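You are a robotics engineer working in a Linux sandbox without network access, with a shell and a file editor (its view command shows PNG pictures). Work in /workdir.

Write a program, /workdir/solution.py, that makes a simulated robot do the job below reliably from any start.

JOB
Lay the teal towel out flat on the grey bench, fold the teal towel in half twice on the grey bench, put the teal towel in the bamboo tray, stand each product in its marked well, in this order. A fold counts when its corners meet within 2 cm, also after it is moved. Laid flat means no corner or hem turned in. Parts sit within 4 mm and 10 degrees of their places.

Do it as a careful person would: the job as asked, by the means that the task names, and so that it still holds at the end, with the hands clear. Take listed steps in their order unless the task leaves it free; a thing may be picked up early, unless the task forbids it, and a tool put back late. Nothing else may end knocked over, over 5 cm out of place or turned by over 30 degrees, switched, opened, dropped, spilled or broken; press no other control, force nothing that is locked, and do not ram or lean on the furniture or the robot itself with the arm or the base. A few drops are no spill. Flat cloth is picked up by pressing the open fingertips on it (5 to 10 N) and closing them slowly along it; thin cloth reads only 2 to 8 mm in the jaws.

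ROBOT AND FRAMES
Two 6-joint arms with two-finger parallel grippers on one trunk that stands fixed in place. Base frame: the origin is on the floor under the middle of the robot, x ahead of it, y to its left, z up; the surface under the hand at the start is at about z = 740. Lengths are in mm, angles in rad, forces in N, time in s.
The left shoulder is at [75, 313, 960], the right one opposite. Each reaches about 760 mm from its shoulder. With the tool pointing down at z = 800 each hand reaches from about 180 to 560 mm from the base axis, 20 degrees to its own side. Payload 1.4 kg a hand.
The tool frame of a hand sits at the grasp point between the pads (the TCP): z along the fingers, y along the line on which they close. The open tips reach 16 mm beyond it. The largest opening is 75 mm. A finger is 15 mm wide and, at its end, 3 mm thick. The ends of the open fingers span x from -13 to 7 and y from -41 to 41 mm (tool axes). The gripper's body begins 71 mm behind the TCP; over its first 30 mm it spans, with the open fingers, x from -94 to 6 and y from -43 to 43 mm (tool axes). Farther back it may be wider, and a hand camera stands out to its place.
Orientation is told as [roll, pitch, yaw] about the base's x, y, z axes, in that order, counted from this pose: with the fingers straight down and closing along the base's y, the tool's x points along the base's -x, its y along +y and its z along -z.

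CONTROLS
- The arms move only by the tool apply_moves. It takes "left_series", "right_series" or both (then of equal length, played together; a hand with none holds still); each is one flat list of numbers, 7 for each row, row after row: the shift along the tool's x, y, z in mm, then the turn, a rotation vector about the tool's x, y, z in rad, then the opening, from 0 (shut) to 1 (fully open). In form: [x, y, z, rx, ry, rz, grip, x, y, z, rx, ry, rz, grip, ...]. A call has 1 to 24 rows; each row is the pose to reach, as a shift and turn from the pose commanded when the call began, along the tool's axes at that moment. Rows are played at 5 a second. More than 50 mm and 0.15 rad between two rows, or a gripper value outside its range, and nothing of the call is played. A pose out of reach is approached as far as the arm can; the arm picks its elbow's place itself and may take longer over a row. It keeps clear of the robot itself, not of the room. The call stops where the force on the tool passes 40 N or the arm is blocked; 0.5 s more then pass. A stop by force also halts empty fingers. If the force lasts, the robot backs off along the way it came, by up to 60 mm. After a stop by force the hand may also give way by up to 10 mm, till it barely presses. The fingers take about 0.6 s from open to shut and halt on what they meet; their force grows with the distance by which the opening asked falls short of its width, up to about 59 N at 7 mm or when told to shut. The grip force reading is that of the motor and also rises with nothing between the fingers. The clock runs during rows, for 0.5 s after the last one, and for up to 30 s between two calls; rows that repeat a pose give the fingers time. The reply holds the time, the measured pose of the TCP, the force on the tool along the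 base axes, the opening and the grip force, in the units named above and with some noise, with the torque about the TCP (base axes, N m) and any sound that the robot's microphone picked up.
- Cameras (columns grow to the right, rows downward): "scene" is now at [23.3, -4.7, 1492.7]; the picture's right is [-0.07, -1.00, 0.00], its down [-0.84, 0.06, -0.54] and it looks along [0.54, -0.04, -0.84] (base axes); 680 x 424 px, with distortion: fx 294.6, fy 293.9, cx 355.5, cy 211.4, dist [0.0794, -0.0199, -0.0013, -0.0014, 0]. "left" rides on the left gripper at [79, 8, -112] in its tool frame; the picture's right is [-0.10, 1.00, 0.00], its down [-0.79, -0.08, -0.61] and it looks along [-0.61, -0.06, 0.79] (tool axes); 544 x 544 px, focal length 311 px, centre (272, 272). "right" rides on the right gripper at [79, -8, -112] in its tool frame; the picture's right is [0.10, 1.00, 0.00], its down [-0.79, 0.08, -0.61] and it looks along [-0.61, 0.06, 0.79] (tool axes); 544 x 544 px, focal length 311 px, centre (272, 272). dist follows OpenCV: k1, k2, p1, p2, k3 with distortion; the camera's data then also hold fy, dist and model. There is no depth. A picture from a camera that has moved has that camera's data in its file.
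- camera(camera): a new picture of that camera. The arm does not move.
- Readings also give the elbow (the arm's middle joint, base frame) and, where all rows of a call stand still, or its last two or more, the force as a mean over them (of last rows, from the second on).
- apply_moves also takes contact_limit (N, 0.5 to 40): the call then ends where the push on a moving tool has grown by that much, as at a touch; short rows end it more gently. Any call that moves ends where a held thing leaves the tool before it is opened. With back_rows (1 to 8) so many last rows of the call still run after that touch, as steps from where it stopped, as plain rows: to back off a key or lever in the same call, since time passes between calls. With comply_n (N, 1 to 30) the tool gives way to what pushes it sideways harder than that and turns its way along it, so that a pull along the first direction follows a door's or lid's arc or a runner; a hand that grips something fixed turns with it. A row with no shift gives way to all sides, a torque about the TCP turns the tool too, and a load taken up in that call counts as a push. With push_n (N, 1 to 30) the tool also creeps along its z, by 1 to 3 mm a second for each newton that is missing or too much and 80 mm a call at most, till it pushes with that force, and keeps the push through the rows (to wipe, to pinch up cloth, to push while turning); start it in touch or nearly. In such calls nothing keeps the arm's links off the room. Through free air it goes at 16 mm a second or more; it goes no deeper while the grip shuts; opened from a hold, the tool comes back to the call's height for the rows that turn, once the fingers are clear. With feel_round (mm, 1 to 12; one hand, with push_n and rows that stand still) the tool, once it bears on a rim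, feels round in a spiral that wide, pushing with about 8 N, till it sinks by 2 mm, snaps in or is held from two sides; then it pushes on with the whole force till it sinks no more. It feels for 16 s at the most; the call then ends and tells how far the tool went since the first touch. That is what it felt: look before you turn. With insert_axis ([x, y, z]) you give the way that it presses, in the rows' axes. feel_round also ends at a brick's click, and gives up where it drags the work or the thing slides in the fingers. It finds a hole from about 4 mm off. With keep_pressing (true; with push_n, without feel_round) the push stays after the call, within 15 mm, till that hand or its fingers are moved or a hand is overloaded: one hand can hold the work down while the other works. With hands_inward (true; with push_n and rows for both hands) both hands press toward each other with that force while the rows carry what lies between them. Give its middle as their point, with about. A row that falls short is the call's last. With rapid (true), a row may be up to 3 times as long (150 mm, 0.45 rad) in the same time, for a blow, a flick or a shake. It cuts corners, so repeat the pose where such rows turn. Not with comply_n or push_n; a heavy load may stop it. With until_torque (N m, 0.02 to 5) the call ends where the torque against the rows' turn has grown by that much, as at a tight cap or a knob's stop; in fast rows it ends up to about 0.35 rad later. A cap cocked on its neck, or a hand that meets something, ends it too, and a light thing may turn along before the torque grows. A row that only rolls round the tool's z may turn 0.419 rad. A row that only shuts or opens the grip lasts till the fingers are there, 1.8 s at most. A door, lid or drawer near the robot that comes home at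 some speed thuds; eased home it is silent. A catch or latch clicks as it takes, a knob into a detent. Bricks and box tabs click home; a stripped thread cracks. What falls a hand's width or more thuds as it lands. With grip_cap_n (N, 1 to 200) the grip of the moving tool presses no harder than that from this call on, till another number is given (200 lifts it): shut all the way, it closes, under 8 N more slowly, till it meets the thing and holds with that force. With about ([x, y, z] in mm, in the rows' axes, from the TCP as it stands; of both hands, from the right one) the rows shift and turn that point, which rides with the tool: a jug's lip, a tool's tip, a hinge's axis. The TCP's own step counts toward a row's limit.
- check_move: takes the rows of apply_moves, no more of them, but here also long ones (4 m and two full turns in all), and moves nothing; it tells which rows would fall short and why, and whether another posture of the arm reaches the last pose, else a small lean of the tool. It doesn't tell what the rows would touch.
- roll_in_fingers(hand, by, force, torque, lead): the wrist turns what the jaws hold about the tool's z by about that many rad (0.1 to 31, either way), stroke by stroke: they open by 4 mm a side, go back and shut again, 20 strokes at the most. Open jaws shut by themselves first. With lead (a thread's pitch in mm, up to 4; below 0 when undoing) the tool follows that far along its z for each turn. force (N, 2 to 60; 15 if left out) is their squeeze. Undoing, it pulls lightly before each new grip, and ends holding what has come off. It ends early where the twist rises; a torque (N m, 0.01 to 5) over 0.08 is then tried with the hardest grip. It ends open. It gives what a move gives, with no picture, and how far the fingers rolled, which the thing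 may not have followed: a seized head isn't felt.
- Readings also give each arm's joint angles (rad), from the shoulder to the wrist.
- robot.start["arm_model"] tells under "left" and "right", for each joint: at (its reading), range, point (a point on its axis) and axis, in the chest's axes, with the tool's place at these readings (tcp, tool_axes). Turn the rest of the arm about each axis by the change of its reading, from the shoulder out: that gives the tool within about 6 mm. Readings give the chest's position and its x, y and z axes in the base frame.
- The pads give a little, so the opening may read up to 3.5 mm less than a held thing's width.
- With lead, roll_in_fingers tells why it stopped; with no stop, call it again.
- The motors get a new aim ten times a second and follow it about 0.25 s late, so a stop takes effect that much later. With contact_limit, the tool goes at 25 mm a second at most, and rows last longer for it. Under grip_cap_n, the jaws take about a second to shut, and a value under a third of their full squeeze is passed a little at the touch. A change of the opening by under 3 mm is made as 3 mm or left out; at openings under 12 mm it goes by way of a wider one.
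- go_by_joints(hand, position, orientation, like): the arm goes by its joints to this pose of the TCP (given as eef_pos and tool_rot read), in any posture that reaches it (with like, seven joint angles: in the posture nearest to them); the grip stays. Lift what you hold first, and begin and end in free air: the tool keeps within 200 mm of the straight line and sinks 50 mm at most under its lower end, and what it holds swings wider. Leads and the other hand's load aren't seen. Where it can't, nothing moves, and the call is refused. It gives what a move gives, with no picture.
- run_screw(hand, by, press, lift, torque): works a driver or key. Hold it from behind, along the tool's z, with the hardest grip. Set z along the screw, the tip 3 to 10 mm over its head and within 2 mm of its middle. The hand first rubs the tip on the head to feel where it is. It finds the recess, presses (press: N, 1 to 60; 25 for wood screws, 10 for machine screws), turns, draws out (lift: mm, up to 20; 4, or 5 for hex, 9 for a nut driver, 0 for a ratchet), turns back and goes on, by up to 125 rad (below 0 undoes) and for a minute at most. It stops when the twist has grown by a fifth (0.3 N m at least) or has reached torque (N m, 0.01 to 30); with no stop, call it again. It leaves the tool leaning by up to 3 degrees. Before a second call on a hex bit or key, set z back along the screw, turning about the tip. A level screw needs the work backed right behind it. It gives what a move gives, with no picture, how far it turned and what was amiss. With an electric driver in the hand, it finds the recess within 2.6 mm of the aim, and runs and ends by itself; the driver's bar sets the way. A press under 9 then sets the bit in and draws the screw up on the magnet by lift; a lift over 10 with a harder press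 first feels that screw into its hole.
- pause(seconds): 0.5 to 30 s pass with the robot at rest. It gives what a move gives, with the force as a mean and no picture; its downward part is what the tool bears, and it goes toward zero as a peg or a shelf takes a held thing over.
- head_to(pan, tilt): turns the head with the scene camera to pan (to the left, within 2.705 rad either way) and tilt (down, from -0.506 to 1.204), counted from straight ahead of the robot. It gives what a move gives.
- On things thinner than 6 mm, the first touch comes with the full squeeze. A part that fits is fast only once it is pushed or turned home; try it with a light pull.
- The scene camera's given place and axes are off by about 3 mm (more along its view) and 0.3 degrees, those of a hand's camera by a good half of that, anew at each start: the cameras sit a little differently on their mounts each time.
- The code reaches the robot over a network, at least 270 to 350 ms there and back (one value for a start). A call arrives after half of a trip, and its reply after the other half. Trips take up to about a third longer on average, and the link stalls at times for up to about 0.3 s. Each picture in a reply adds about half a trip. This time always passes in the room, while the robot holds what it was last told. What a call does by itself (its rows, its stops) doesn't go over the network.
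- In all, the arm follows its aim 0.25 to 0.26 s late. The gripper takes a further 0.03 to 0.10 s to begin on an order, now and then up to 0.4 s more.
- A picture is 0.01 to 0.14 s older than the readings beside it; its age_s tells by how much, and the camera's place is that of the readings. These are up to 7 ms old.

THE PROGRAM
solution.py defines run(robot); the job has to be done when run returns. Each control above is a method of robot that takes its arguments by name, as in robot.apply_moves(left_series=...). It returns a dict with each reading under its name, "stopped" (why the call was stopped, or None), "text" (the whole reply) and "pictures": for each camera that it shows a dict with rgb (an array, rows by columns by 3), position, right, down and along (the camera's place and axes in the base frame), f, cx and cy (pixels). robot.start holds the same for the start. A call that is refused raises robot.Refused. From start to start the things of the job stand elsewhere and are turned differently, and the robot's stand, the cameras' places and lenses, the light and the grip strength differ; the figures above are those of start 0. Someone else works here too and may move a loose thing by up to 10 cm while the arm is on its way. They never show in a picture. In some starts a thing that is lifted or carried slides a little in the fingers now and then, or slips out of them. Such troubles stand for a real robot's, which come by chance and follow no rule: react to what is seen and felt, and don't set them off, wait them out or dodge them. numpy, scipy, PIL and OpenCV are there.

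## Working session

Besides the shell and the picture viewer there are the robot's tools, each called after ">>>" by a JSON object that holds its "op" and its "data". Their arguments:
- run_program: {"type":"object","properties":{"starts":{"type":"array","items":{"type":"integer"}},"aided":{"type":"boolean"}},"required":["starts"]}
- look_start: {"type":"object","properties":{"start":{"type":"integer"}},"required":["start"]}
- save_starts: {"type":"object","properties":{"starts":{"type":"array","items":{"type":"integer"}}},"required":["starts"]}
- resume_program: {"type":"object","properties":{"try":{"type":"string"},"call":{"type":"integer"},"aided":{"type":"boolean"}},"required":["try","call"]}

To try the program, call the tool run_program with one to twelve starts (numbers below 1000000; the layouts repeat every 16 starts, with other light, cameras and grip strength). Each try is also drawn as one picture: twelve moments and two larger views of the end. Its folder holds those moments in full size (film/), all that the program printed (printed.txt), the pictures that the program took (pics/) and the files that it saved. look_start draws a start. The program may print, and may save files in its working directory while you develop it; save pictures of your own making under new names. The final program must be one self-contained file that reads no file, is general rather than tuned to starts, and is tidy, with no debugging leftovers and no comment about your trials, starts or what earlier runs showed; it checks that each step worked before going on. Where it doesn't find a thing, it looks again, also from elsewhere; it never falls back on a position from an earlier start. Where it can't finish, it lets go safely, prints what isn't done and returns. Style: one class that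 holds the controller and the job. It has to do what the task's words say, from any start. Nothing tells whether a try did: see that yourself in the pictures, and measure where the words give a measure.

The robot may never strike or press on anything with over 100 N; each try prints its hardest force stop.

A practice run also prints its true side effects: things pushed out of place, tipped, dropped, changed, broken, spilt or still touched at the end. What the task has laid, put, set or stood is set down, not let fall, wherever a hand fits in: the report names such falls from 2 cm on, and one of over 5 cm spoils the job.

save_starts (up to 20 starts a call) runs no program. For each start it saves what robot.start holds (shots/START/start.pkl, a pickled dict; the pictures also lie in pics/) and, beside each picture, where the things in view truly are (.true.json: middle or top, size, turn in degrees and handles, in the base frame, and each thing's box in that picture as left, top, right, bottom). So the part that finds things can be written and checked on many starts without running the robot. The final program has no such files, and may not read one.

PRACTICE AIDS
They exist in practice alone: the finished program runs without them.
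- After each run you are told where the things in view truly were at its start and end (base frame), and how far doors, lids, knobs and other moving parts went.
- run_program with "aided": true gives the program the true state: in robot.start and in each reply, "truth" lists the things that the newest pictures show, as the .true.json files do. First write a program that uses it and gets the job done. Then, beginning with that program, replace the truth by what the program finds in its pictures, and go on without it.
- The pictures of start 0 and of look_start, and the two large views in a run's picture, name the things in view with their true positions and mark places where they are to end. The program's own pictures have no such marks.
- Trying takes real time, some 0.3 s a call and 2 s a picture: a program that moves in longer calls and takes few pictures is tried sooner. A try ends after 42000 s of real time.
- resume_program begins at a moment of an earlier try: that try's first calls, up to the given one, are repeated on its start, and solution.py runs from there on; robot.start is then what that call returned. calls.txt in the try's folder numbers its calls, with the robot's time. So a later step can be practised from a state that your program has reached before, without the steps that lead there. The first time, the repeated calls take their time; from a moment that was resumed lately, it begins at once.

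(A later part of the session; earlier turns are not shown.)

```bash
cd /workdir; cat src/e_cloth.py
```

```text
    # -------------------------------------------------------------- handling the towel

    def wooden(self, view):
        """Points on the wooden things near the robot: the tray, and the board that the goods stand on."""
        grid = ground(200, 565, -500, 450, BENCH + 8, 2)
        red, _, blue = np.moveaxis(sample(view["rgb"], project(view, grid)), -1, 0)
        return grid[cv2.morphologyEx((red > 1.5 * blue + 0.1).astype("u1"), cv2.MORPH_OPEN, np.ones((3, 3))) > 0]

    def find_lane(self, view):
        """The middle of the free strip of bench between the tray and the goods."""
        right = placed(self.things["tray"], [(x, y, 0) for x in (-120, 120) for y in (-120, 120)])[:, 1].max()
        left = min((y for _, y, _ in self.wooden(view) if y > right + 100), default=450)
        margin = min(175, (left - right) / 2)
        return np.clip(-60, right + margin, left - margin)

    def free_spot(self, point):
        """Whether the fingers can pinch at a point and keep clear of the tray's rim, the caddy and the goods."""
        tray, caddy = (abs(relative(self.things[name], point)[:2]) for name in ("tray", "caddy"))
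        return abs(tray.max() - 120) > 32 and (caddy - (100, 65)).max() > 32 and point[1] < self.lane + 165

    def pinch_pose(self, hand, point, yaw):
        """The tool's orientation for a pinch at a point, as upright as there is room for; None if there is none."""
        def room(tilt):
            poses = [by_tips(point + lift * UP, facing(yaw, tilt)) for lift in (-10, 70)]
            return min(min(self.room(hand, *pose), self.apart({hand: pose}) / 2) for pose in poses)

        best = max(range(-30, 41, 10), key=lambda tilt: min(room(tilt), 10) - abs(tilt) / 10)
        return facing(yaw, best) if room(best) > 2 else None

    def press(self, spots, opening, depth=14):
        """Set the fingertips down on the cloth, each hand at its (point, rotation), and press with some 8 N."""
        self.move({hand: [by_tips(p + 14 * UP, R)] for hand, (p, R) in spots.items()}, opening=opening)
        self.move({hand: [by_tips(p + at_height(p - self.tips(hand), -depth), R)] for hand, (p, R) in spots.items()},
                  step=8)

    def pinch(self, spots, opening, depth=14, sweeps=None):
        """Press the open fingers on the cloth and close them slowly along it. With a sweep (direction, roll) the
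        leading finger stays where it is, and the hand rolls on so that the other one keeps down on the bench."""
        self.press(spots, opening, depth)
        pressed = {hand: self.aim(hand) for hand in spots}

        def row(hand, index, gap):
            p, R = pressed[hand]
            direction, roll = sweeps[hand] if sweeps else (np.zeros(3), 0)
            closed = (opening - max(gap, 6)) / 2
            share = min(1, (opening / max(gap, 6) - 1) / (opening / 20 - 1))
            tips = p + TIP * R[:, 2] + closed * direction - 0.6 * (index % 2) * UP
            return *by_tips(tips, leaning(R, bearing(direction), share * roll)), gap

        for _ in range(4):
            if self.play({hand: [row(hand, i, gap) for i, gap in enumerate(
                    [*np.linspace(self.opening[hand], min(13, self.opening[hand]), 13)[1:], 0, 0])] for hand in spots}):
                break
            self.opening.update({hand: self.gap(hand) * (self.gap(hand) > 13) for hand in spots})
            self.move({hand: [row(hand, 0, self.gap(hand))[:2]] for hand in spots}, step=8)

    def holds(self, hand):
        return self.opening[hand] == 0 and self.gap(hand) > 0.5

    def set_opening(self, hands, opening):
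        self.play({hand: [(*self.aim(hand), opening)] for hand in hands})

    def rise(self, hands, by=50):
        """Lift the hands, also where a first call ends because the fingers turn out to be empty."""
        tops = [{hand: (self.tips(hand) + by * UP, self.aim(hand)[1]) for hand in hands}]
        return self.carry(tops, step=25, rest=0) or self.carry(tops, step=25, rest=0)

    def drape(self, stations, **options):
        """Carry the cloth through stations. Tells whether the hands got there and still hold it."""
        return self.carry(stations, **options) and all(self.holds(hand) for hand in stations[0])

    def let_go(self, hands=HANDS, opening=45):
        self.set_opening(hands, opening)
        self.rise(hands, 60)
        self.park(hands)

    def take_corner(self, hand, corner, grips):
        """Pinch a corner, seen as (point, inward bearing, merit), and lift it a little. Gives the twist of the grip
        that held, or None."""
        point, inward, merit = corner
        for inset, aside, twist, opening in grips:
            def spot():
                place = point + inset * heading(inward) - aside * SIDE[hand] * heading(inward + 90)
                return place, self.pinch_pose(hand, place, inward + twist * SIDE[hand])

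            place, R = spot()
            if R is None:
                continue
            if self.pose(hand)[0][2] < 830:
                self.move({hand: [by_tips(place + 75 * UP, R)]}, opening=OPEN)
            elif not self.travel({hand: by_tips(place + 75 * UP, R)}, opening=OPEN):
                return None
            near = [c for c in self.towel_corners(self.look(hand), point[2])
                    if np.linalg.norm(c[0] - point) < 25 and abs(wrapped(c[1] - inward)) < 30]
            if near:
                point, inward, _ = near[0]
            elif merit > 10:
                return None
            place, better = spot()
            self.pinch({hand: (place, R if better is None else better)}, opening)
            self.rise([hand], 45)
            if self.holds(hand):
                return twist
        return None

    def trail(self):
        """Draw the towel out over the lane by the right hand, so that it fans out from there. Except for the first
        time it hangs from the hand before, each time turned and let down differently. Tells if it is still held."""
        lane = self.lane * heading(90)
        way = [(lane + (300, -110, 845), facing(38)), (lane + (305, -169, 795), facing(60, 25))]
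        if self.trails:
            down = [(480, -25, 940, 25), (420, -130, 835, 10)]
            if self.trails % 3 == 0:
                down = [(400, 45, 940, 20), (305, -30, 835, 5)]
            way = [(at_height(self.tips("right"), 940), self.aim("right")[1])]
            R = facing(self.trails * 53 % 130 - 35)
            for *place, lean in [(450, 10, 1040, 40), (505, 65, 1130, 50), (500, 60, 1050, 42), *down,
                                 (300, -150, 775, 0)]:
                way.append((lane + place, leaning(R, bearing(lane + place - arm_base("right")), lean)))
        self.trails += 1
        return self.drape([{"right": spot} for spot in way], step=30)

    def next_corner(self, corners, least):
        """Of these corners the one that looks most like the other end of a hem that leads to the right hand, if it
        scores enough."""
        def score(corner):
            hem = (self.tips("right") - corner[0])[:2]
            return (corner[2] - 0.8 * abs(abs(wrapped(corner[1] - bearing(hem))) - 39)
                    - 0.4 * max(0, abs(np.linalg.norm(hem) - 235) - 15))

        return max((corner for corner in corners if score(corner) > least), key=score, default=None)

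    def pinchable(self, view):
        """The towel's corners that lie clear of other things."""
        return [corner for corner in self.towel_corners(view) if self.free_spot(corner[0] + 26 * heading(corner[1]))]

    def spread(self, first):
        """Take the towel by this corner, trail it till the next corner lies free, and hang it out by the two. Tells
        whether the towel was taken up at all."""
        flip = 180 * (abs(wrapped(first[1] - 35)) > 100)
        grips = [(17, 0, flip, 36), (24, 0, flip, 42), (33, 0, flip, 50), (40, 0, flip, 62)]
        twists = {"right": self.take_corner("right", first, grips[not self.trails:])}
        self.robot.held(first)
        for tries in range(6 * self.holds("right")):
            if not self.trail():
                break
            corners = self.pinchable(self.look("scene"))
            second = self.next_corner(corners, -6 - 3 * tries)
            self.robot.hung(second)
            if second:
                flip = 180 * (abs(wrapped(second[1] + 35)) > 100)
                grips = [(30, 12, 45, 44), (30, 12, 45, 48), (33, 0, 0, 54)] if not flip else [(26, 0, 180, 44)] * 2
                twists["left"] = self.take_corner("left", second, grips)
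                self.robot.held(second)
                span = np.clip(np.linalg.norm(self.tips("left") - self.tips("right")) - 6, 210, 290)
                if twists["left"] is not None and self.hang_out(twists, span):
                    return True
                self.let_go(["left"])
            elif any(merit > 22 for _, _, merit in corners) and (tries > 2 or first[2] < 10 or self.gap("right") > 6):
                break
        self.give_up()
        return twists["right"] is not None

    def give_up(self):
        """Lay what the hands hold of the towel down in the lane."""
        self.lay_down([{hand: (np.array([300, self.lane + 115 * SIDE[hand], 752]), self.aim(hand)[1])
                        for hand in HANDS if self.holds(hand)}])

    def take_top(self, hand, corner, twist):
        """Pinch only the top layer at a corner of the folded towel. Tells whether the hand holds it."""
        opening = 34
        for _ in range(4):
            self.take_corner(hand, corner, [(42, 0, twist, opening)])
            self.robot.top(hand, opening)
            if not self.holds(hand):
                opening += 6
            elif self.gap(hand) < 5.8:
                return True
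            else:
                self.shift([hand], -36 * UP, step=12)
                self.set_opening([hand], opening + 6)
                self.rise([hand], 36)
                opening -= 7
        return False

    def unfold(self, quad, layers):
        """Open a towel that isn't folded well: take the two corners that lie uppermost, and hang it out by them."""
        ahead = bearing(quad[1] + quad[2] - quad[0] - quad[3])
        if layers == 2:
            held = self.take_top("right", (at_height(quad[0], BENCH + 10), ahead + 45, 0), 45)
        else:
            aside = at_height(quad[:2].mean(0), BENCH + 75), leaning(facing(ahead), 90, 28)
            held = (self.take_top("right", (at_height(quad[3], BENCH + 20), ahead - 45, 0), -45)
                    and self.drape([{"right": aside}], step=20))
        if not (held and self.take_top("left", (at_height(quad[3], BENCH + 5 + 2.5 * layers), ahead - 45, 0), 45)
                and self.hang_out(dict.fromkeys(HANDS, 45), 245)):
            self.give_up()

    def hang_out(self, twists, span):
        """Lift the towel by the two corners that the hands hold, and lay it down flat. Tells whether the grips held."""
        def hem(x, z, reach):
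            return {hand: (np.array([x, self.lane + span / 2 * SIDE[hand], z]),
                           leaning(leaning(facing((twists[hand] % 180 * 0.9 - 52) * SIDE[hand]), -90 * SIDE[hand], 17),
                                   0, reach)) for hand in HANDS}

        self.carry([hem(330, 880, 10), hem(450, 1025, 25), hem(530, 1045, 38)], step=30)
        if self.holds("right") and not self.holds("left"):
            return False
        self.lay_down([hem(440, 890, 20), hem(325, 778, 5), hem(275, 757, -5), hem(250, 753, -12), hem(250, 741, -12)])
        return True

    def lay_down(self, stations):
        """Lay the hanging towel down along stations, also if one hand has lost it, and let go."""
        if stations[0] and not self.carry(stations, step=20):
            self.carry(stations[len(stations) > 1:], step=20)
        self.let_go()

    def free_hem(self, corners, far):
        """The right and the left end of a hem that lies free across the lane, on the far or the near side, or None."""
        for right, left in permutations([corner for corner in corners if corner[2] > 0], 2):
            hem = left[0] - right[0]
            offs = wrapped((np.array([right[1], left[1]]) - bearing(hem)) * (1 if far else -1) - (45, 135))
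            if 265 < np.linalg.norm(hem) < 335 and abs(bearing(hem) - 90) < 40 and abs(offs).max() < 25:
                return right[0], left[0]
        return None

    def redrape(self, right, left, far):
        """Lift the towel by its far or its near corners till it hangs free, and lay it down again. The way down
        starts at a shallow slope, so that the lower hem trails and isn't tucked under."""
        across = unit(left - right)
        along = np.cross(UP, across) * (1 if far else -1)
        holding = self.take_edge({"right": (right, along, across), "left": (left, along, -across)}, 1)
        if holding is None:
            return self.let_go()
        half = (TOWEL - sum(inset for inset, _ in holding.values())) / 2 - 6
        if far:
            way = [(450, 850, 0), (330, 1045, 0), (212, 1050, -10), (285, 1000, -5), (505, 775, 0), (525, 751, 0)]
        else:
            way = [(320, 850, 10), (470, 1045, 35), (595, 1050, 55), (520, 1000, 45), (300, 775, 10), (280, 751, 0)]
        stations = [{hand: (np.array([x, self.lane + half * SIDE[hand], z]), leaning(facing(-90 * SIDE[hand]), 0, lean))
                     for hand in HANDS} for x, z, lean in way]
        self.carry(stations[:3], step=30, rest=5)
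        self.lay_down(stations[3:])

    def smooth(self, quad):
        """Draw the two near corners towards the robot and apart, with the shut fingers pressing on them."""
        spots = {hand: (corner + 28 * unit(quad.mean(0) - corner), SMOOTHING[hand])
                 for hand, corner in (("right", quad[0]), ("left", quad[3]))}
        if self.travel({hand: by_tips(p + 50 * UP, R) for hand, (p, R) in spots.items()}, opening=0):
            self.press(spots, 0, 12)
            self.move({hand: [by_tips((232, self.lane + 141 * SIDE[hand], CLOTH - 13), SMOOTHING[hand])]
                       for hand in HANDS}, step=10)
            self.rise(HANDS, 60)

    def stroke(self, hand, way, R, pin):
        """Stroke the cloth along a way with one hand, while the other holds it down at a (point, rotation)."""
        other = HANDS[hand == "left"]
        poses = self.station({other: (pin[0] + 40 * UP, pin[1]), hand: (way[0] + 30 * UP, R)})
        if self.travel(poses, opening=24):
            self.press({other: (pin[0], self.eased(other, *pin)[1])}, 24, 22)
            self.carry([{hand: (p, R)} for p in way], step=8)
            self.rise(HANDS, 50)

    def stroke_corner(self, quad, index):
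        """Stroke the near or the far hem out towards one of its corners, and over it."""
        hand, other = HANDS[index < 2], HANDS[index >= 2]
        corner, end = quad[index], quad[3 - index]
        along, inward = unit(end - corner), unit(quad[index ^ 1] - corner)
        way = [np.maximum(at_height(corner + back * along + 10 * inward, CLOTH + z), (232, -np.inf, 0))
               for back, z in ((68, 12), (60, -7), (-8, -7), (-14, 15))]
        self.stroke(hand, way, SMOOTHING[hand], (end + 35 * along + 25 * inward, SMOOTHING[other]))

    def towel_middle(self, view):
        """The point deepest inside the towel's outline where it can be pinched."""
        outline = self.towel_outline(view)[0]
        spots = ((outline[::40] + outline[::40, None]) / 2).reshape(-1, 3)
        return max(spots, key=lambda spot: cv2.pointPolygonTest(outline[:, :2].astype("f4"), tuple(spot[:2]), True)
                   - 99 * (not self.free_spot(spot)))

    def flatness(self, view):
        """Whether the towel lies open in the lane, with whole sides and sharp corners, and its worst corner."""
        quad, sides, area = self.towel_quad(view)
        corners = self.towel_corners(view)
        marks = np.minimum([max((merit - 8 for point, _, merit in corners if np.linalg.norm(point - end) < 15),
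                                default=-20) for end in quad], sides[[3, 1, 1, 3]] - 296)
        in_lane = (abs(quad[[0, 3], :2] - [(220, self.lane - 157), (220, self.lane + 157)]) < 35).all()
        return area > 0.955 and sides.min() > 296 and marks.min() > 0 and in_lane, marks.argmin()

    def lay_flat(self):
        """Get the towel to lie flat in the lane. Gives its corners."""
        touches = lifts = misses = 0
        for _ in range(50):
            view = self.overlook()
            quad, sides, area = self.towel_quad(view)
            self.robot.p('FLAT', round(area, 3), sides.round(), quad[[0, 3], :2].round().tolist())
            flat, worst = self.flatness(view)
            if flat:
                return quad
            touches += 1
            if area > 0.72 and touches == 1 or area > 0.96 and touches == 3:
                self.smooth(quad)
                continue
            if area > 0.94 and touches == 2:
                self.robot.p('BRUSH', worst)
                self.stroke_corner(quad, worst)
                continue
            touches = 0
            corners = self.pinchable(view)
            hems = [(*ends, far) for far in (True, False) if (ends := self.free_hem(corners, far))]
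            if hems and area > 0.5 and lifts < 3:
                self.redrape(*hems[lifts % len(hems)])
                lifts += 1
            else:
                corners.sort(key=lambda corner: abs(wrapped(corner[1] - 10)) / (12 + 9 * self.trails) - corner[2])
                corners = corners[:3] + [(self.towel_middle(view), 30, 0)]
                misses = 0 if self.spread(corners[misses % len(corners)]) else misses + 1
                lifts = 0
        raise Unfinished("the towel won't lie flat")

    def peel(self, along, across):
        """Raise the crease of a stack. The right hand leans back as it goes, so that the layers don't slide."""
        tips, R = self.tips("right"), facing(bearing(across))
        self.carry([{"right": (tips + ahead * along + lift * UP, leaning(R, bearing(along), lean))}
                    for ahead, lift, lean in ((3, 8, 25), (8, 22, -12))], step=12)

    def take_edge(self, grips, layers):
        """Pinch and raise corners that lie in so many layers; a grip is (corner, along, across), two directions into
        the cloth, and the fingers close along the first. Gives each hand's way across and its tilt, or None."""
        back, across_by, opening, roll, more_roll, least_tilt, least_gap = PINCHES[layers]
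        holding = {}

        def sweep(hand, p, R):
            along = grips[hand][1]
            tips = p + TIP * R[:, 2] + opening / 2 * along
            return along, next((angle for angle in range(more_roll, 0, -2)
                                if self.room(hand, *by_tips(tips, leaning(R, bearing(along), angle))) > 1), 0)

        def spot(hand, height):
            corner, along, across = grips[hand]
            point = at_height(corner + back * along + across_by * across, BENCH + 4.5 * layers)
            point[0] = max(point[0], NEAREST)
            for tilt in range(least_tilt, 41, 5):
                R = leaning(facing(bearing(across), tilt), bearing(along), roll)
                if self.room(hand, *by_tips(point, R)) > 3:
                    break
            return point + height * UP, R

        if not self.travel(self.station({hand: spot(hand, 60) for hand in grips}), opening=OPEN):
            return None
        for _ in range(3):
            empty = [hand for hand in grips if hand not in holding]
            for hand in empty:
                corner, along, across = grips[hand]
                grips[hand] = self.towel_end(self.look(hand), corner, -along, across, 4.5 * layers), along, across
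                if grips[hand][0] is None:
                    return None
            poses = self.station({hand: spot(hand, 0) for hand in grips})
            poses = {hand: poses[hand] for hand in empty}
            self.pinch({hand: (p + TIP * R[:, 2], R) for hand, (p, R) in poses.items()}, opening,
                       14 + 4 * (layers == 4), {hand: sweep(hand, *pose) for hand, pose in poses.items()})
            taken = {hand: ((self.tips(hand) - grips[hand][0]) @ grips[hand][2],
                            np.degrees(np.arcsin(poses[hand][1][:, 2] @ grips[hand][2]))) for hand in empty}
            if layers == 4:
                self.peel(*grips["right"][1:])
            else:
                self.rise(empty, 28)
            holding.update({hand: taken[hand] for hand in empty if self.holds(hand) and self.gap(hand) > least_gap})
            if len(holding) == len(grips):
                return holding
            empty = [hand for hand in empty if hand not in holding]
            for hand in filter(self.holds, empty):  # too few layers: lay them back
                self.move({hand: [(poses[hand][0] + 4 * UP, poses[hand][1])]}, step=10)
                self.set_opening([hand], opening)
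                self.rise([hand], 28)
            self.shift(empty, 30 * UP, opening=OPEN)
            back, opening, roll = back + 2, min(OPEN, opening + 6), roll + 3
        return None

    def fold(self, quad, layers):
        """Fold the far edge onto the near one."""
        along = unit(quad[0] + quad[3] - quad[1] - quad[2])
        across = {hand: SIDE[hand] * np.cross(UP, along) for hand in HANDS}
        holding = self.take_edge({"right": (quad[1], along, across["right"]),
                                  "left": (quad[2], along, across["left"])}, layers)
        if holding is None:
            return self.let_go()
        x, y, _ = quad[[0, 3]].mean(0)  # the rising hands draw the towel off the robot and to the middle of the lane
        drawn = np.array([max(0, 280 - x), np.clip(self.lane + 5 - y, -15, 15) * (layers == 1), 0])
        ends = {"right": quad[0] + drawn, "left": quad[3] + drawn}
        span = np.linalg.norm(self.tips("left") - self.tips("right"))

        def station(before, height, trail):
            tips = {hand: at_height(ends[hand] - (short + before) * along + (holding[hand][0] + inwards) * across[hand],
                                    BENCH + 7 * layers + height) for hand, (short, inwards, _) in FOLDS[layers].items()}
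            strain = max(0, np.linalg.norm(tips["left"] - tips["right"]) - span - 4)
            return {hand: (tips[hand] + strain / 2 * across[hand],
                           leaning(facing(bearing(across[hand]), holding[hand][1]), bearing(-along), trail))
                    for hand in HANDS}

        # The way down is steep, so that the flap doesn't drag the towel along, and ends with the hem lying flat.
        for way in ([(200, 80, 0), (178, 152, 0), (135, 122, 0), (95, 94, 0), (60, 70, 0)], [(25, 40, 20)],
                    [(11, 22, 35), (0, 9 if layers == 1 else 4, 40)]):
            if not self.drape([station(*place) for place in way], step=12):
                self.carry([station(25, 40, 20), station(0, 12, 30)], step=12)
                break
            seen = {hand: self.towel_end(self.look(hand), ends[hand], along, across[hand], 4.5 * layers)
                    for hand in HANDS}
            moved = {hand: corner - ends[hand] for hand, corner in seen.items() if corner is not None}
            for hand in HANDS:
                ends[hand] = ends[hand] + moved.get(hand, sum(moved.values()))
                if hand in moved: self.robot.p('W', hand, ends[hand], None, (self.tips(hand) - ends[hand]).round(), np.round(holding[hand]))
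        lack = {hand: FOLDS[layers][hand][2] - (self.pose(hand)[0] - self.aim(hand)[0])[2] for hand in HANDS}
        if max(lack.values()) > 2:
            self.move({hand: [self.aim(hand, -np.clip(1.2 * lack[hand], 0, 10) * UP)] for hand in HANDS}, step=4)
        aside = {hand: self.aim(hand)[1][:, 1] * np.sign(self.aim(hand)[1][2, 1]) for hand in HANDS}
        self.play({hand: [(*self.aim(hand, (gap - 5) / 2 * aside[hand]), gap) for gap in (12, 20, 28, 36, 44, 44)]
                   for hand in HANDS})
        self.carry([station(-4, 27, 34), station(-18, 42, 26), station(-18, 90, 10)], step=10)

    def slide(self, middle, goal, angle, via=None):
        """Press the open fingers on the middle of the folded towel, turn it by an angle and slide it to a goal; it
        may do the first of the turn at another point. The hand goes a little farther, as the arm and the cloth give."""
        stops = [middle, goal] if via is None else [middle, via, via, goal]
        stops[-1] = goal + unit(goal - stops[-2]) * min(12, np.linalg.norm(goal - stops[-2]))
        angle += np.clip(angle / 2, -13, 13)
        R = facing(35 - angle / 2)
        if self.travel(self.station({"right": (middle + 45 * UP, R)}), opening=OPEN):
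            self.press({"right": (middle, R)}, OPEN, 9)
            z = self.aim("right")[0][2] - TIP
            self.carry([{"right": (at_height(stop, z), turn(np.radians(share * angle) * UP) @ R)}
                        for stop, share in zip(stops[1:], (1,) if via is None else (0, 0.55, 1))], step=12)
            self.rise(["right"], 60)

    def stroke_stack(self, quad):
        """Hold the stack down where its creases meet and stroke its top layer out towards the loose corners."""
        out, side = unit(quad[3] - quad[2]), unit(quad[3] - quad[0])
        middle = at_height(quad.mean(0), BENCH + 20)
        way = [at_height(middle + ahead * out + aside * side, BENCH + z)
               for ahead, aside, z in ((0, 36, 30), (5, 38, 13), (76, 56, 13), (100, 62, 30))]
        self.stroke("left", way, leaning(facing(-30), bearing(-2 * out - side), 25),
                    (middle - 44 * (out + side), leaning(facing(45), bearing(out + side), 20)))

    def put_in_tray(self, quad):
        """Take the stack by the middle of its second crease, which faces the tray, and draw it over the rim."""
        along, across = unit(quad[3] - quad[0]), unit(quad[1] - quad[0])
        holding = self.take_edge({"right": (quad[0], along, across)}, 4)
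        if holding:
            tray = self.things["tray"]
            yaw = squared(tray[2])
            middle = at_height(tray, 0) + (holding["right"][0] - TOWEL / 4) * heading(yaw)
            way = [(at_height(self.tips("right"), 790), leaning(facing(bearing(across)), bearing(along), -12))]
            way += [(middle + back * heading(yaw + 90) + z * UP, leaning(facing(yaw), yaw + 90, lean))
                    for back, z, lean in ((110, 820, -12), (-35, 805, -12), (-55, 775, -12), (-51, 767, 20))]
            self.drape([{"right": spot} for spot in way], step=12)
        self.let_go(["right"], 55)
```

```bash
cd /workdir; cat dev/x22.py; echo ------; cat dev/x28.py; echo ------; cat dev/hooks.py; echo -----; cat dev/dbg.py; echo ----; cat tmp/reg.py
```

```text
def main(j,s):
    towel_hooks(j,s,720)
    j.calibrate(); s.mark('cal'); print(j.do_towel(),int(j.reading['clock']),end=' '); s.mark('stowed')
    if j.reading['clock']<600:
        j.lane=j.find_lane(j.survey(['tray'])); j.lay_flat(); print('FLAT',int(j.reading['clock']))
------
def tru(s,name):
    t=next(t for k,t in s.truth.items() if 'small '+name in k); c=s.truth['facial caddy']
    return np.array(t['centre'])-placed([*c['centre'][:2],c['yaw']],(*WELLS[name][:2],CADDY_TOP+SHAPES[name][1]/2)),t['tilt']
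def hooks(j,s):
    def note(name,off=None,axis=None,held=None,share=None,slack=None):
        t,tilt=tru(s,name)
        if off is None: s.p('PLUNGE',t,tilt); s.__dict__['tries']=s.__dict__.get('tries',0)+1; return
        mid=off+SHAPES[name][1]/2*(axis-UP)
        s.p('NOTE',name,'foot',off,'true',t,'ERR',mid-t,'tilt',round(np.degrees(np.arccos(min(1,axis[2]))),1),tilt,'held',held[:3],round(share,2),slack[:3],np.degrees(slack[3:]),j.things['caddy'])
    def found(name,pose,scores):
        t=next(t for k,t in s.truth.items() if 'small '+name in k)
        s.p('FOUND',name,pose[:3]-t['centre'],round(np.degrees(np.arccos(pose[5]))),t['tilt'],scores.round(2).tolist())
    def done(name,tilt,ok):
        t,a=tru(s,name); good=abs(t[2]+14)<2 and a<5
        print(name[:2],s.__dict__.pop('tries',0),*([] if ok and good else [ok,t.round(),a]),end='|'); s.mark('done '+name)
        if j.reading['clock']>ORD['t']+700: raise RuntimeError('long')
    s.__dict__.update(note=note,found=found,done=done)
def main(j,s):
    global SHOW_TOWEL
    towel_hooks(j,s,620); hooks(j,s)
    j.calibrate(); s.mark('cal')
    try: print(j.do_towel(),int(j.reading['clock']),end=' ')
    except RuntimeError: print('LONG',end=' ')
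    s.mark('stowed'); SHOW_TOWEL=False; ORD['t']=j.reading['clock']
    j.stand_products(); j.park(); print('END',int(j.reading['clock']))
------
ORD={}
def fmt(x): return str(np.round(x).astype(int).tolist()).replace(' ','')
def towel_hooks(j,s,limit):
    def corners(): return np.array(s.truth['teal towel']['own_corners'])
    def tw(layers,q,L,a): s.p('TW',layers,q.round().tolist(),L.round(),round(a,3),corners().tolist()); ORD['q']=q; s.mark('tw%d'%s.n)
    def gap(i,h,g,hid=0):
        c=corners(); s.p('PEEK',{11:'f1',17:'f2',22:'tray'}[round(h-BENCH)],'right',s.n,g)
        if h==BENCH+11:
            if i==3:
                r=np.argsort(c[:,1]); R=sorted(r[:2],key=lambda i:c[i,2]); Lf=sorted(r[2:],key=lambda i:c[i,2]); ORD['o']=[R[0],R[1],Lf[1],Lf[0]]
                A,B,C,D=c[ORD['o']]; u=unit(at_height(A+B-C-D,0)); F=np.array([u,np.cross(u,UP)]).T
                print('f1',fmt([(B-A)@F,(C-D)@F*[-1,1]]),end='')
            print(' m%.0f'%g,end='' if i==3 else '|')
        else:
            A,B,C,D=c[ORD.get('o',[0,1,2,3])]; q=ORD['q']; q=np.roll(q,3-np.linalg.norm(q-c.mean(0),axis=1).argmin(),0); yaw=bearing(q[1]+q[2]-q[0]-q[3]); F=np.array([-heading(yaw),heading(yaw+90)]).T
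            x=fmt(np.array([B-A,C-A,D-A])@F); d=np.linalg.norm(c[:,None,:2]-c[:,:2],axis=-1).max()
            print('TRAY'+fmt(relative(j.things['tray']*[1,1,0]+[0,0,squared(j.things['tray'][2])],q.mean(0))[:2]) if h==BENCH+22 else '',x,'%.0f m%.0f h%.0f'%(d,g,hid),end='|')
    def again():
        print('AGAIN',int(j.reading['clock']),end=' '); s.mark('again%d'%s.n)
    def held(c):
        h='left' if j.holds('left') or j.pose('left')[0][2]<880 else 'right'
        s.p('HOLD',h,s.n,round(c[2]),j.gap(h)); ORD['new']=h
        print('%s%d/%.0f'%(h[0].upper(),c[2],j.gap(h)),end='')
    def hung(c):
        T=corners(); d=np.linalg.norm(T-j.tips('right'),axis=1); k=d.argmin(); s.p('HANG',s.n,d.round(),c)
        if ORD.pop('new',0)=='right': print('n%d'%(d<60).sum(),end='')
        if c is None: print('.',end='')
        else:
            e=np.linalg.norm(T[:,:2]-c[0][:2],axis=1); print('+' if e.min()<18 and (e.argmin()-k)%2 else '-',end='')
    def top(h,o): print('%s%d:%.0f'%(h[0],o,j.gap(h)),end=' ')
    s.__dict__.update(top=top,tw=tw,gap=gap,again=again,held=held,hung=hung)
    p=s.p
    def guard(*a):
        p(*a)
        if a[0]=='BRUSH': print('b%d'%a[1],end='')
        if a[0]=='FLAT':
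            print(' %d'%(100*a[1]),end=' ')
            if j.reading['clock']>limit: raise RuntimeError('long')
    s.p=guard
-----

import pickle, time, traceback
np.set_printoptions(suppress=True,linewidth=220,precision=1)
class Spy:
    def __init__(s,robot): s.r=robot; s.start=robot.start; s.Refused=robot.Refused; s.log=[]; s.n=0; s.truth={}; s.job=None; s.out=open('out.txt','w'); s.states={}; s.t0=time.time()
    def p(s,*a): print(*a,file=s.out,flush=True)
    def __getattr__(s,name):
        def f(**k):
            import sys
            fr=sys._getframe(1); where=[]
            while fr and len(where)<7: where.append(fr.f_code.co_name); fr=fr.f_back
            where=[w for w in where if w not in('play','move','f','run','main','<module>','<dictcomp>','<listcomp>')][:3]
            r=getattr(s.r,name)(**k); s.n+=1; j=s.job
            s.log.append((name,k,r,j and pickle.dumps((j.errors,j.mounts,j.things,j.products)),where,s.n))
            for t in r.get('truth',[]): s.truth[t['name']]=t
            if name=='camera':
                t={t['name']:t for t in r.get('truth',[])}.get('teal towel')
                s.p(s.n,'cam',k['camera'],'/'.join(where),*([np.array(t['own_corners']).astype(int).tolist(),t['top_z'],t['lies_open']] if t and SHOW_TOWEL else []))
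            if name=='apply_moves' and j:
                old=j.reading; j.reading=r
                x=[l for l in r['text'].split('\n') if l and not l.startswith(('left_','right_','clock','chest','head','left joints','right joints','stops so far'))]
                for h in HANDS:
                    if h+'_series' in k:
                        p,R=j.pose(h); q,Q=j.aim(h)
                        s.p(s.n,r['clock'],'/'.join(where),h[0],'tips',j.tips(h),'err',p-q,np.degrees(rotvec(R@Q.T)),'F',r[h+'_contact_force'],'gap',r[h+'_finger_gap'])
                if x: s.p('     >>',x)
                j.reading=old
            return r
        return f
    def mark(s,tag):
        j=s.job; s.states[tag]=(s.n,pickle.dumps({k:v for k,v in j.__dict__.items() if k!='robot' and not callable(v)})); s.p('==== MARK',tag,s.n,j.reading.get('clock'),round(time.time()-s.t0))
    def save(s):
        pickle.dump((s.start,s.log),open('log.pkl','wb')); pickle.dump(s.states,open('states.pkl','wb'))
SHOW_TOWEL=True
def run(robot):
    spy=Spy(robot); global STATE; STATE=None
    if STATES and robot.start.get('clock',1)>0:
        def far(st):
            r=pickle.loads(st[1])['reading']
            if 'left_eef_pos' in robot.start: return sum(np.abs(np.array(r[k])-robot.start[k]).sum() for k in('left_eef_pos','right_eef_pos','clock'))
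            return np.abs(np.array(next(iter(robot.start['pictures'].values()))['position'])-pickle.loads(st[1]).get('_eye',0)).sum()
        STATE=min(STATES,key=far); spy.p('RESUME',STATE[2],far(STATE),list(robot.start)[:8])
    if STATE:
        j=Job.__new__(Job); j.__dict__.update(pickle.loads(STATE[1])); j.robot=spy; spy.n=STATE[0]
    else: j=Job(spy)
    spy.job=j
    try: main(j,spy)
    except Exception as e: print('EXC',repr(e)[:150]); spy.p(traceback.format_exc())
    spy.save()
----
import glob,re,sys,numpy as np
np.set_printoptions(suppress=True,precision=2,linewidth=200)
X=[];Y=[];T=[];S=[];F1=[]
for d in sorted(sum((glob.glob(f'runs/{p}_*') for p in sys.argv[1:]),[])):
    t=open(d+'/printed.txt').read()
    for part in t.split('f1 ')[1:]:
        f1=np.array(eval(re.match(r'\[\[.*?\]\]',part)[0])).ravel(); F1.append(f1)
        m=re.findall(r'(TRAY\[.*?\])? (\[\[[^ ]*?\],\[[^ ]*?\],\[[^ ]*?\]\])',part)
        if not m: continue
        def v(s): B,C,D=np.array(eval(s)); return np.r_[B,C-D,(C+D-B)/2]
        y=v(m[0][1])
        if y[2]<35: X.append(f1);Y.append(y)
        if '071' not in d:
          for a,b in zip(m,m[1:]): (T if b[0] else S).append(np.r_[v(a[1]),v(b[1])-v(a[1])])
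X,Y,T,S,F1=map(np.array,(X,Y,T,S,F1)); ok=abs(F1).max(1)<40; print('f1',len(F1),ok.sum(),F1[ok].mean(0),F1[ok].std(0)); print(len(X),'f2 B-A C-D flap',Y.mean(0),Y.std(0))
A=np.c_[X-X.mean(0)]; W=np.linalg.lstsq(A,Y-Y.mean(0),rcond=None)[0]; print(W); print('res',(Y-Y.mean(0)-A@W).std(0))
for n,Z in(('stroke',S),('tray',T)):
    if len(Z): print(n,len(Z),Z[:,:6].mean(0),'change',Z[:,6:].mean(0),Z[:,6:].std(0))
if '-v' in sys.argv:
  for i in np.argsort(X[:,3]-X[:,1]): print(X[i],'rot',(X[i,3]-X[i,1])/2,'->',Y[i].astype(int))
```

```bash
cd /workdir; cat src/f_wares.py src/g_place.py
```

```text
    # -------------------------------------------------------------- planning for the products

    def seat(self, name):
        """The pose of a product that stands in its well."""
        return np.r_[placed(self.things["caddy"], (*WELLS[name][:2], WELL_FLOOR + SHAPES[name][1] / 2)), UP]

    def seated(self, name):
        off = self.products[name] - self.seat(name)
        return np.hypot(*off[:2]) < 7 and off[2] < 8 and np.linalg.norm(off[3:]) < 0.15

    def grasp(self, name, pose, spin, tilt):
        """The hand's pose on a product, tilted against the product's axis and spun about it."""
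        radius, height = SHAPES[name][:2]
        towards = bearing(pose[3:] if pose[5] < 0.7 else pose[:3] - arm_base("left"))
        R = swing(UP, pose[3:]) @ facing(towards + spin, tilt)
        p = pose[:3] + (max(32, height - 30) - height / 2) * pose[3:]
        lowest = p[2] + (hand_balls(2 * radius + 18)[:12, :3] @ R[2]).min()
        return p + max(0, max(BENCH, underside(name, pose)) + 4 - lowest) * UP, R

    def clearances(self, name, pose, tilts, others):
        """For each tilt and spin of the hand on a product: how clear it is of each of the other (name, pose) and,
        last, of the furniture and the arm's own limits. Beyond 15 mm the plainer grasp is the better one."""
        table = np.full((len(tilts), len(SPINS), len(others) + 1), -99.0)
        balls = hand_balls(2 * SHAPES[name][0] + 18)
        for (i, tilt), (k, spin) in product(enumerate(tilts), enumerate(SPINS)):
            p, R = self.grasp(name, pose, spin, tilt)
            if arm_joints("left", p, R)[3] < -8 or abs(R[2, 1]) > np.hypot(*pose[3:5]) * pose[5] + 0.05:
                continue
            points = balls[:, :3] @ R.T + p
            outside = abs(relative(self.things["caddy"], points - BENCH * UP)) - (100, 65, CADDY_TOP - BENCH)
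            distances = []
            for other, other_pose in others:
                along = (points - other_pose[:3]) @ other_pose[3:]
                across = np.linalg.norm(points - other_pose[:3] - along[:, None] * other_pose[3:], axis=1)
                distances.append(np.hypot((abs(along) - SHAPES[other][1] / 2).clip(0),
                                          (across - SHAPES[other][0]).clip(0)) + 99 * (other == name))
            distances.append(np.minimum(np.linalg.norm(outside.clip(0), axis=1), points[:, 2] - BENCH - 8)
                             + 15 * (np.arange(len(balls)) < 24))  # the fingers' ends have to get close
            clear = (np.array(distances) - balls[:, 3]).min(1)
            table[i, k] = np.minimum(clear, min(15, 1.5 * self.room("left", p, R))) - (1 - R[0, 0] ** 2) - abs(tilt) / 30
        return table

    def plan(self, names):
        """The next of these products to take, in the order that keeps the hand clearest to the end: that clearance,
        the product, and the grasp's spin and tilt."""
        others = [(name, pose) for name in SHAPES for pose in (self.products[name], self.seat(name))]
        tables = {name: [self.clearances(name, pose, TILTS, others) for pose in (self.products[name], self.seat(name))]
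                  for name in names}

        @cache
        def best(waiting):
            there = [*((name in names and name not in waiting) == bool(i % 2) for i, (name, _) in enumerate(others)), True]
            options = []
            for name in waiting:
                pick, place = (table[..., there].min(2) for table in tables[name])
                clear = np.minimum(pick.max(1), place.max(1))
                rest = best(waiting - {name})[0] if len(waiting) > 1 else 0
                options.append((np.exp(-clear.max() / 4) + rest, clear.max(), name,
                                SPINS[pick[clear.argmax()].argmax()], TILTS[clear.argmax()]))
            return min(options)

        return best(frozenset(names))[1:]

    def destination(self, name, tilt, direct):
        """The pose in which a product held at this tilt is put down, the hand's orientation there, and whether that
        is directly in its well. If not, it is a free spot from which the product can be taken anew."""
        def clear(pose, tilts):
            return self.clearances(name, pose, tilts, list(self.products.items())).min(2)

        radius, height = SHAPES[name][:2]
        pose = self.seat(name)
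        direct = direct and clear(pose, [tilt]).max() > TIGHT - 3
        if not direct:
            spot = max(((x, self.lane + y) for x in (380, 450) for y in (70, 10)), key=lambda spot: min(
                120, *(np.linalg.norm(other[:2] - spot) for other in self.products.values())))
            onward = clear(pose, TILTS).max(1)
            poses = [np.r_[spot, BENCH + radius, heading(angle)] for angle in range(0, 360, 30)]
            pose = max([np.r_[spot, BENCH + height / 2, UP]] + poses, key=lambda pose: min(
                clear(pose, [tilt]).max(), np.minimum(clear(pose, TILTS).max(1), onward).max()))
        return pose, self.grasp(name, pose, SPINS[clear(pose, [tilt]).argmax()], tilt)[1], direct

    # -------------------------------------------------------------- handling the products

    def view_from(self, target, index):
        """The left hand camera's picture of a target from one of three sides."""
        far = np.linalg.norm((target - arm_base("left"))[:2]) > 480
        self.travel({"left": self.viewpoint("left", target, *(FAR_VIEWS if far else NEAR_VIEWS)[index])}, opening=OPEN)
        return self.look("left")

    def search(self, views, name):
        """Find a product, adding views of it till enough of them agree, or of other parts of the bench."""
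        places = [(420, 420), (420, 130), (620, 420), (400, -80), (620, 0), (300, 300)]
        aimed = 0
        while True:
            pose, scores = self.find_product(views, name)
            agreeing = (scores[1:] > 0.12).sum()
            if agreeing >= 2 - (name in self.stood) + (pose[5] < 0.99) or aimed == 5 or not places:
                return pose, scores
            likely = agreeing or aimed < 1 + 2 * (name in self.stood)
            views.append(self.view_from(pose[:3] if likely else at_height(places.pop(0), CADDY_TOP), aimed % 3))
            aimed += bool(likely)

    def survey_products(self):
        """Find the caddy and the products, each product in two pictures of the left hand's camera if possible."""
        views = [self.survey(["caddy"])]
        loose = [self.products[name] if self.products else self.find_product(views, name)[0]
                 for name in SHAPES if name not in self.stood]
        if loose:
            views += [self.view_from(np.median(loose, 0)[:3], i) for i in range(3)]
        for i in range(3):
            views.append(self.view_from(at_height(self.things["caddy"], CADDY_TOP), i))
            if self.products:
                self.see_caddy(views[-1])
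        if not self.products:
            self.fit(views, FURNITURE, (14, 8, 5, 3, 2, 2), ["left"])
        for name in SHAPES:
            pose, scores = self.search(views, name)
            self.products[name] = righted(pose)
            self.stood.discard(name)
            if self.seated(name) and scores[1:].max() > 0.12:
                self.stood.add(name)
            self.robot.found(name, pose, scores)

    def lower(self, point, goal, tolerance):
        """Bring a point that rides with the left hand down to a goal. Friction holds the joints back alike whenever
        they arrive from above, so each correction is a new descent. Tells whether nothing was in the way."""
        for _ in range(5):
            p, R = self.pose("left")
            error = goal - p - R @ point
            if np.linalg.norm(error * [1, 1, 0.25]) < tolerance:
                break
            if np.linalg.norm(self.aim("left")[0] - p) > 18 or not self.move(
                    {"left": [self.aim("left", error + 18 * UP), self.aim("left", error)]}, step=10):
                return False
        return True

    def sight(self, name, reach):
        """Correct the pose of the product that is about to be taken. Tells whether it is there and leans as thought."""
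        view, guess = self.look("left"), self.products[name]
        self.hide_products(view, name)
        freedom = np.diag([5, 5, 1.5 + 3.5 * guess[5], 0.1, 0.1, 0.02])
        pose, score = self.see_product(view, name, guess, freedom[:3 if guess[5] == 1 else 6], (reach, reach, 4), 0.011)
        if score < 0.45 and reach > 4:  # it may lean more than it seemed to
            near = guess + np.random.default_rng(0).normal(size=(3000, 6)) @ freedom * 1.2
            other = self.refine_product(view, name, self.fit_product([view], name, near, (2.5, 1.2))[0], freedom)
            if other[1] > max(0.5, score + 0.15):
                pose, score = other
        self.robot.p('SIGHT', name, pose - guess, round(score, 2))
        if score > 0.27:
            self.products[name] = righted(pose)
        return score > 0.27 and np.linalg.norm(pose[3:] - guess[3:]) < 0.15

    def grips(self, name):
        """Whether the fingers are shut on the product's body."""
        return self.holds("left") and abs(self.gap("left") + 1.2 - 2 * SHAPES[name][0]) < 3

    def pick(self, name, spin, tilt):
        """Take a product and lift it. Gives its pose in the tool's frame, or None if the hand stays empty."""
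        radius, height = SHAPES[name][:2]
        p, R = self.grasp(name, self.products[name], spin, tilt)
        above = self.products[name][2] + max(radius, height / 2 * self.products[name][5]) - p[2] + 25
        if not self.travel({"left": (p + above * UP, R)}, opening=2 * radius + 18):
            return None
        if not self.sight(name, 12) or self.seated(name):
            return None
        p, R = self.grasp(name, self.products[name], spin, tilt)
        self.move({"left": [(p + (above - 4) * UP, R)]}, rest=0)
        for check in (True, False):
            if not self.lower(np.zeros(3), p, 1.8) or check and not self.sight(name, 4):
                return None
            p = self.grasp(name, self.products[name], spin, tilt)[0]
        self.play({"left": [(*self.aim("left"), 0)] * 4}, grip_cap_n=GRIP)
        held = in_tool(self.pose("left"), self.products[name]) * [1, 0, 1, 1, 0, 1]
        self.taken_at = self.aim("left")
        if self.grips(name):
            self.shift(["left"], 60 * UP, step=12)
        if self.grips(name):
            return held
        self.set_down(self.taken_at)
        return None

    def set_down(self, pose):
        """Lower the left hand towards a pose till what it holds comes to rest, and let go."""
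        if self.holds("left"):
            p, R = pose
            if np.linalg.norm((self.aim("left")[0] - p)[:2]) > 8:
                self.travel({"left": (p + 65 * UP, R)}, step=30)
            while p[2] - 10 < self.aim("left")[0][2] > self.pose("left")[0][2] - 9:
                if not self.shift(["left"], -6 * UP, step=3):
                    break
        self.set_opening(["left"], min(OPEN, self.gap("left") + 19))

    def see_held(self, view, name, held):
        """How a product lies in the fingers now, in the tool's frame; it may have slid or swung in them."""
        p, R = view["tool"]
        self.products[name] = in_base((p, R), held)
        self.hide_products(view, name)
        fits = [(self.products[name], 0.33)]
        for angle in (0, 0.12, -0.12, 0.25, -0.25):
            guess = in_base((p, turn(angle * R[:, 1]) @ R), held)
            pivot = np.r_[np.cross(R[:, 1], guess[:3] - p), np.cross(R[:, 1], guess[3:])]
            freedom = np.r_[np.c_[R.T * [[4], [1.5], [4]], np.zeros((3, 3))], [pivot * (0.05 if angle else 0.015)],
                            [np.r_[0, 0, 0, R[:, 1] * 0.03]]]
            pose, score = self.see_product(view, name, guess, freedom, (0, 20, 8), 0.005)
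            fits.append((pose, score - 0.8 * np.linalg.norm(pose[3:] @ R - held[3:])))
        self.products[name], score = max(fits, key=lambda fit: fit[1])
        self.robot.p('HELD', in_tool((p, R), self.products[name]) - held, round(score, 2))
        return in_tool((p, R), self.products[name])

    def approach(self, name, held, aside):
        """Bring the held product to just above its well, by the camera. Gives its pose in the tool's frame and the
        point that its foot is aimed at, or None for that if something has changed and it has to begin again."""
        for above in (20, 3):
            view = self.look("left")
            before, held = held, self.see_held(view, name, held)
            if not self.see_caddy(view):
                self.survey(["caddy"])
                return held, None
            if np.linalg.norm(held[3:] - before[3:]) > 0.06:
                return held, None
            if above == 3 and np.linalg.norm(held - before) < 3:
                held = (held + before) / 2
            foot = held[:3] - SHAPES[name][1] / 2 * held[3:]
            (p, R), (seen_p, seen_R) = self.pose("left"), view["tool"]
            well = at_height(self.seat(name), CADDY_TOP)
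            self.robot.note(name, seen_p + seen_R @ foot - well, seen_R @ held[3:], held, 0, view["slack"])
            well += p + R @ foot - seen_p - seen_R @ foot + placed((0, 0, bearing(-R[:, 0])), (*aside, 0))
            if not self.lower(foot, well + above * UP, 0.6 if above == 3 else 2.5):
                return held, None
        return held, well

    def place(self, name, held):
        """Stand the held product in its well, or else set it down elsewhere. Tells whether it is in the well."""
        for aside in NUDGES + (None,):
            pose, R, direct = self.destination(name, np.degrees(np.arctan2(-held[3], -held[5])), bool(aside))
            R = swing(R @ held[3:], pose[3:]) @ R
            if not direct:
                self.taken_at = pose[:3] - R @ held[:3], R
                break
            self.travel({"left": (pose[:3] - R @ held[:3] + 58 * UP, R)}, step=30)
            if not self.grips(name):
                break
            held, well = self.approach(name, held, aside)
            if well is not None:
                self.robot.note(name)
                self.shift(["left"], -20 * UP, step=3)
                depth = well[2] - underside(name, in_base(self.pose("left"), held))
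                self.robot.p('DEPTH', depth)
                if depth > 8 and self.grips(name):
                    self.set_opening(["left"], 2 * SHAPES[name][0] + 18)
                    self.products[name] = self.seat(name)
                    self.stood.add(name)
                    return True
        self.set_down(self.taken_at)
        self.products[name] = in_base(self.taken_at, held)
        return False

    def stand(self, waiting):
        """Take one of the waiting products to its well. Gives its name, and whether all is still as it was seen."""
        clear, name, spin, tilt = self.plan(waiting)
        if clear < TIGHT:
            table = self.clearances(name, self.products[name], ANY_TILTS, list(self.products.items())).min(2)
            clear, tilt, spin = table.max(), ANY_TILTS[table.max(1).argmax()], SPINS[table.max(0).argmax()]
        self.robot.p('PLAN', name, clear, spin, tilt)
        if clear < TIGHT - 10:
            return name, False
        axis = self.products[name][3:]
        held = self.pick(name, spin, tilt)
        known = np.linalg.norm(self.products[name][3:] - axis) > 0.15 if held is None else self.place(name, held)
        self.shift(["left"], 70 * UP, step=15)
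        self.robot.done(name, tilt, known)
        return name, known

    def stand_products(self):
        """Stand every product in its well."""
        tries, known = dict.fromkeys(SHAPES, 0), False
        while True:
            if not known or len(self.stood) == len(SHAPES):
                self.survey_products()
            missing = [name for name in SHAPES if name not in self.stood]
            if not missing:
                return
            if min(tries[name] for name in missing) >= 8:
                raise Unfinished("not in its well: " + ", ".join(missing))
            name, known = self.stand([name for name in missing if tries[name] < min(map(tries.get, missing)) + 3])
            tries[name] += 1
```

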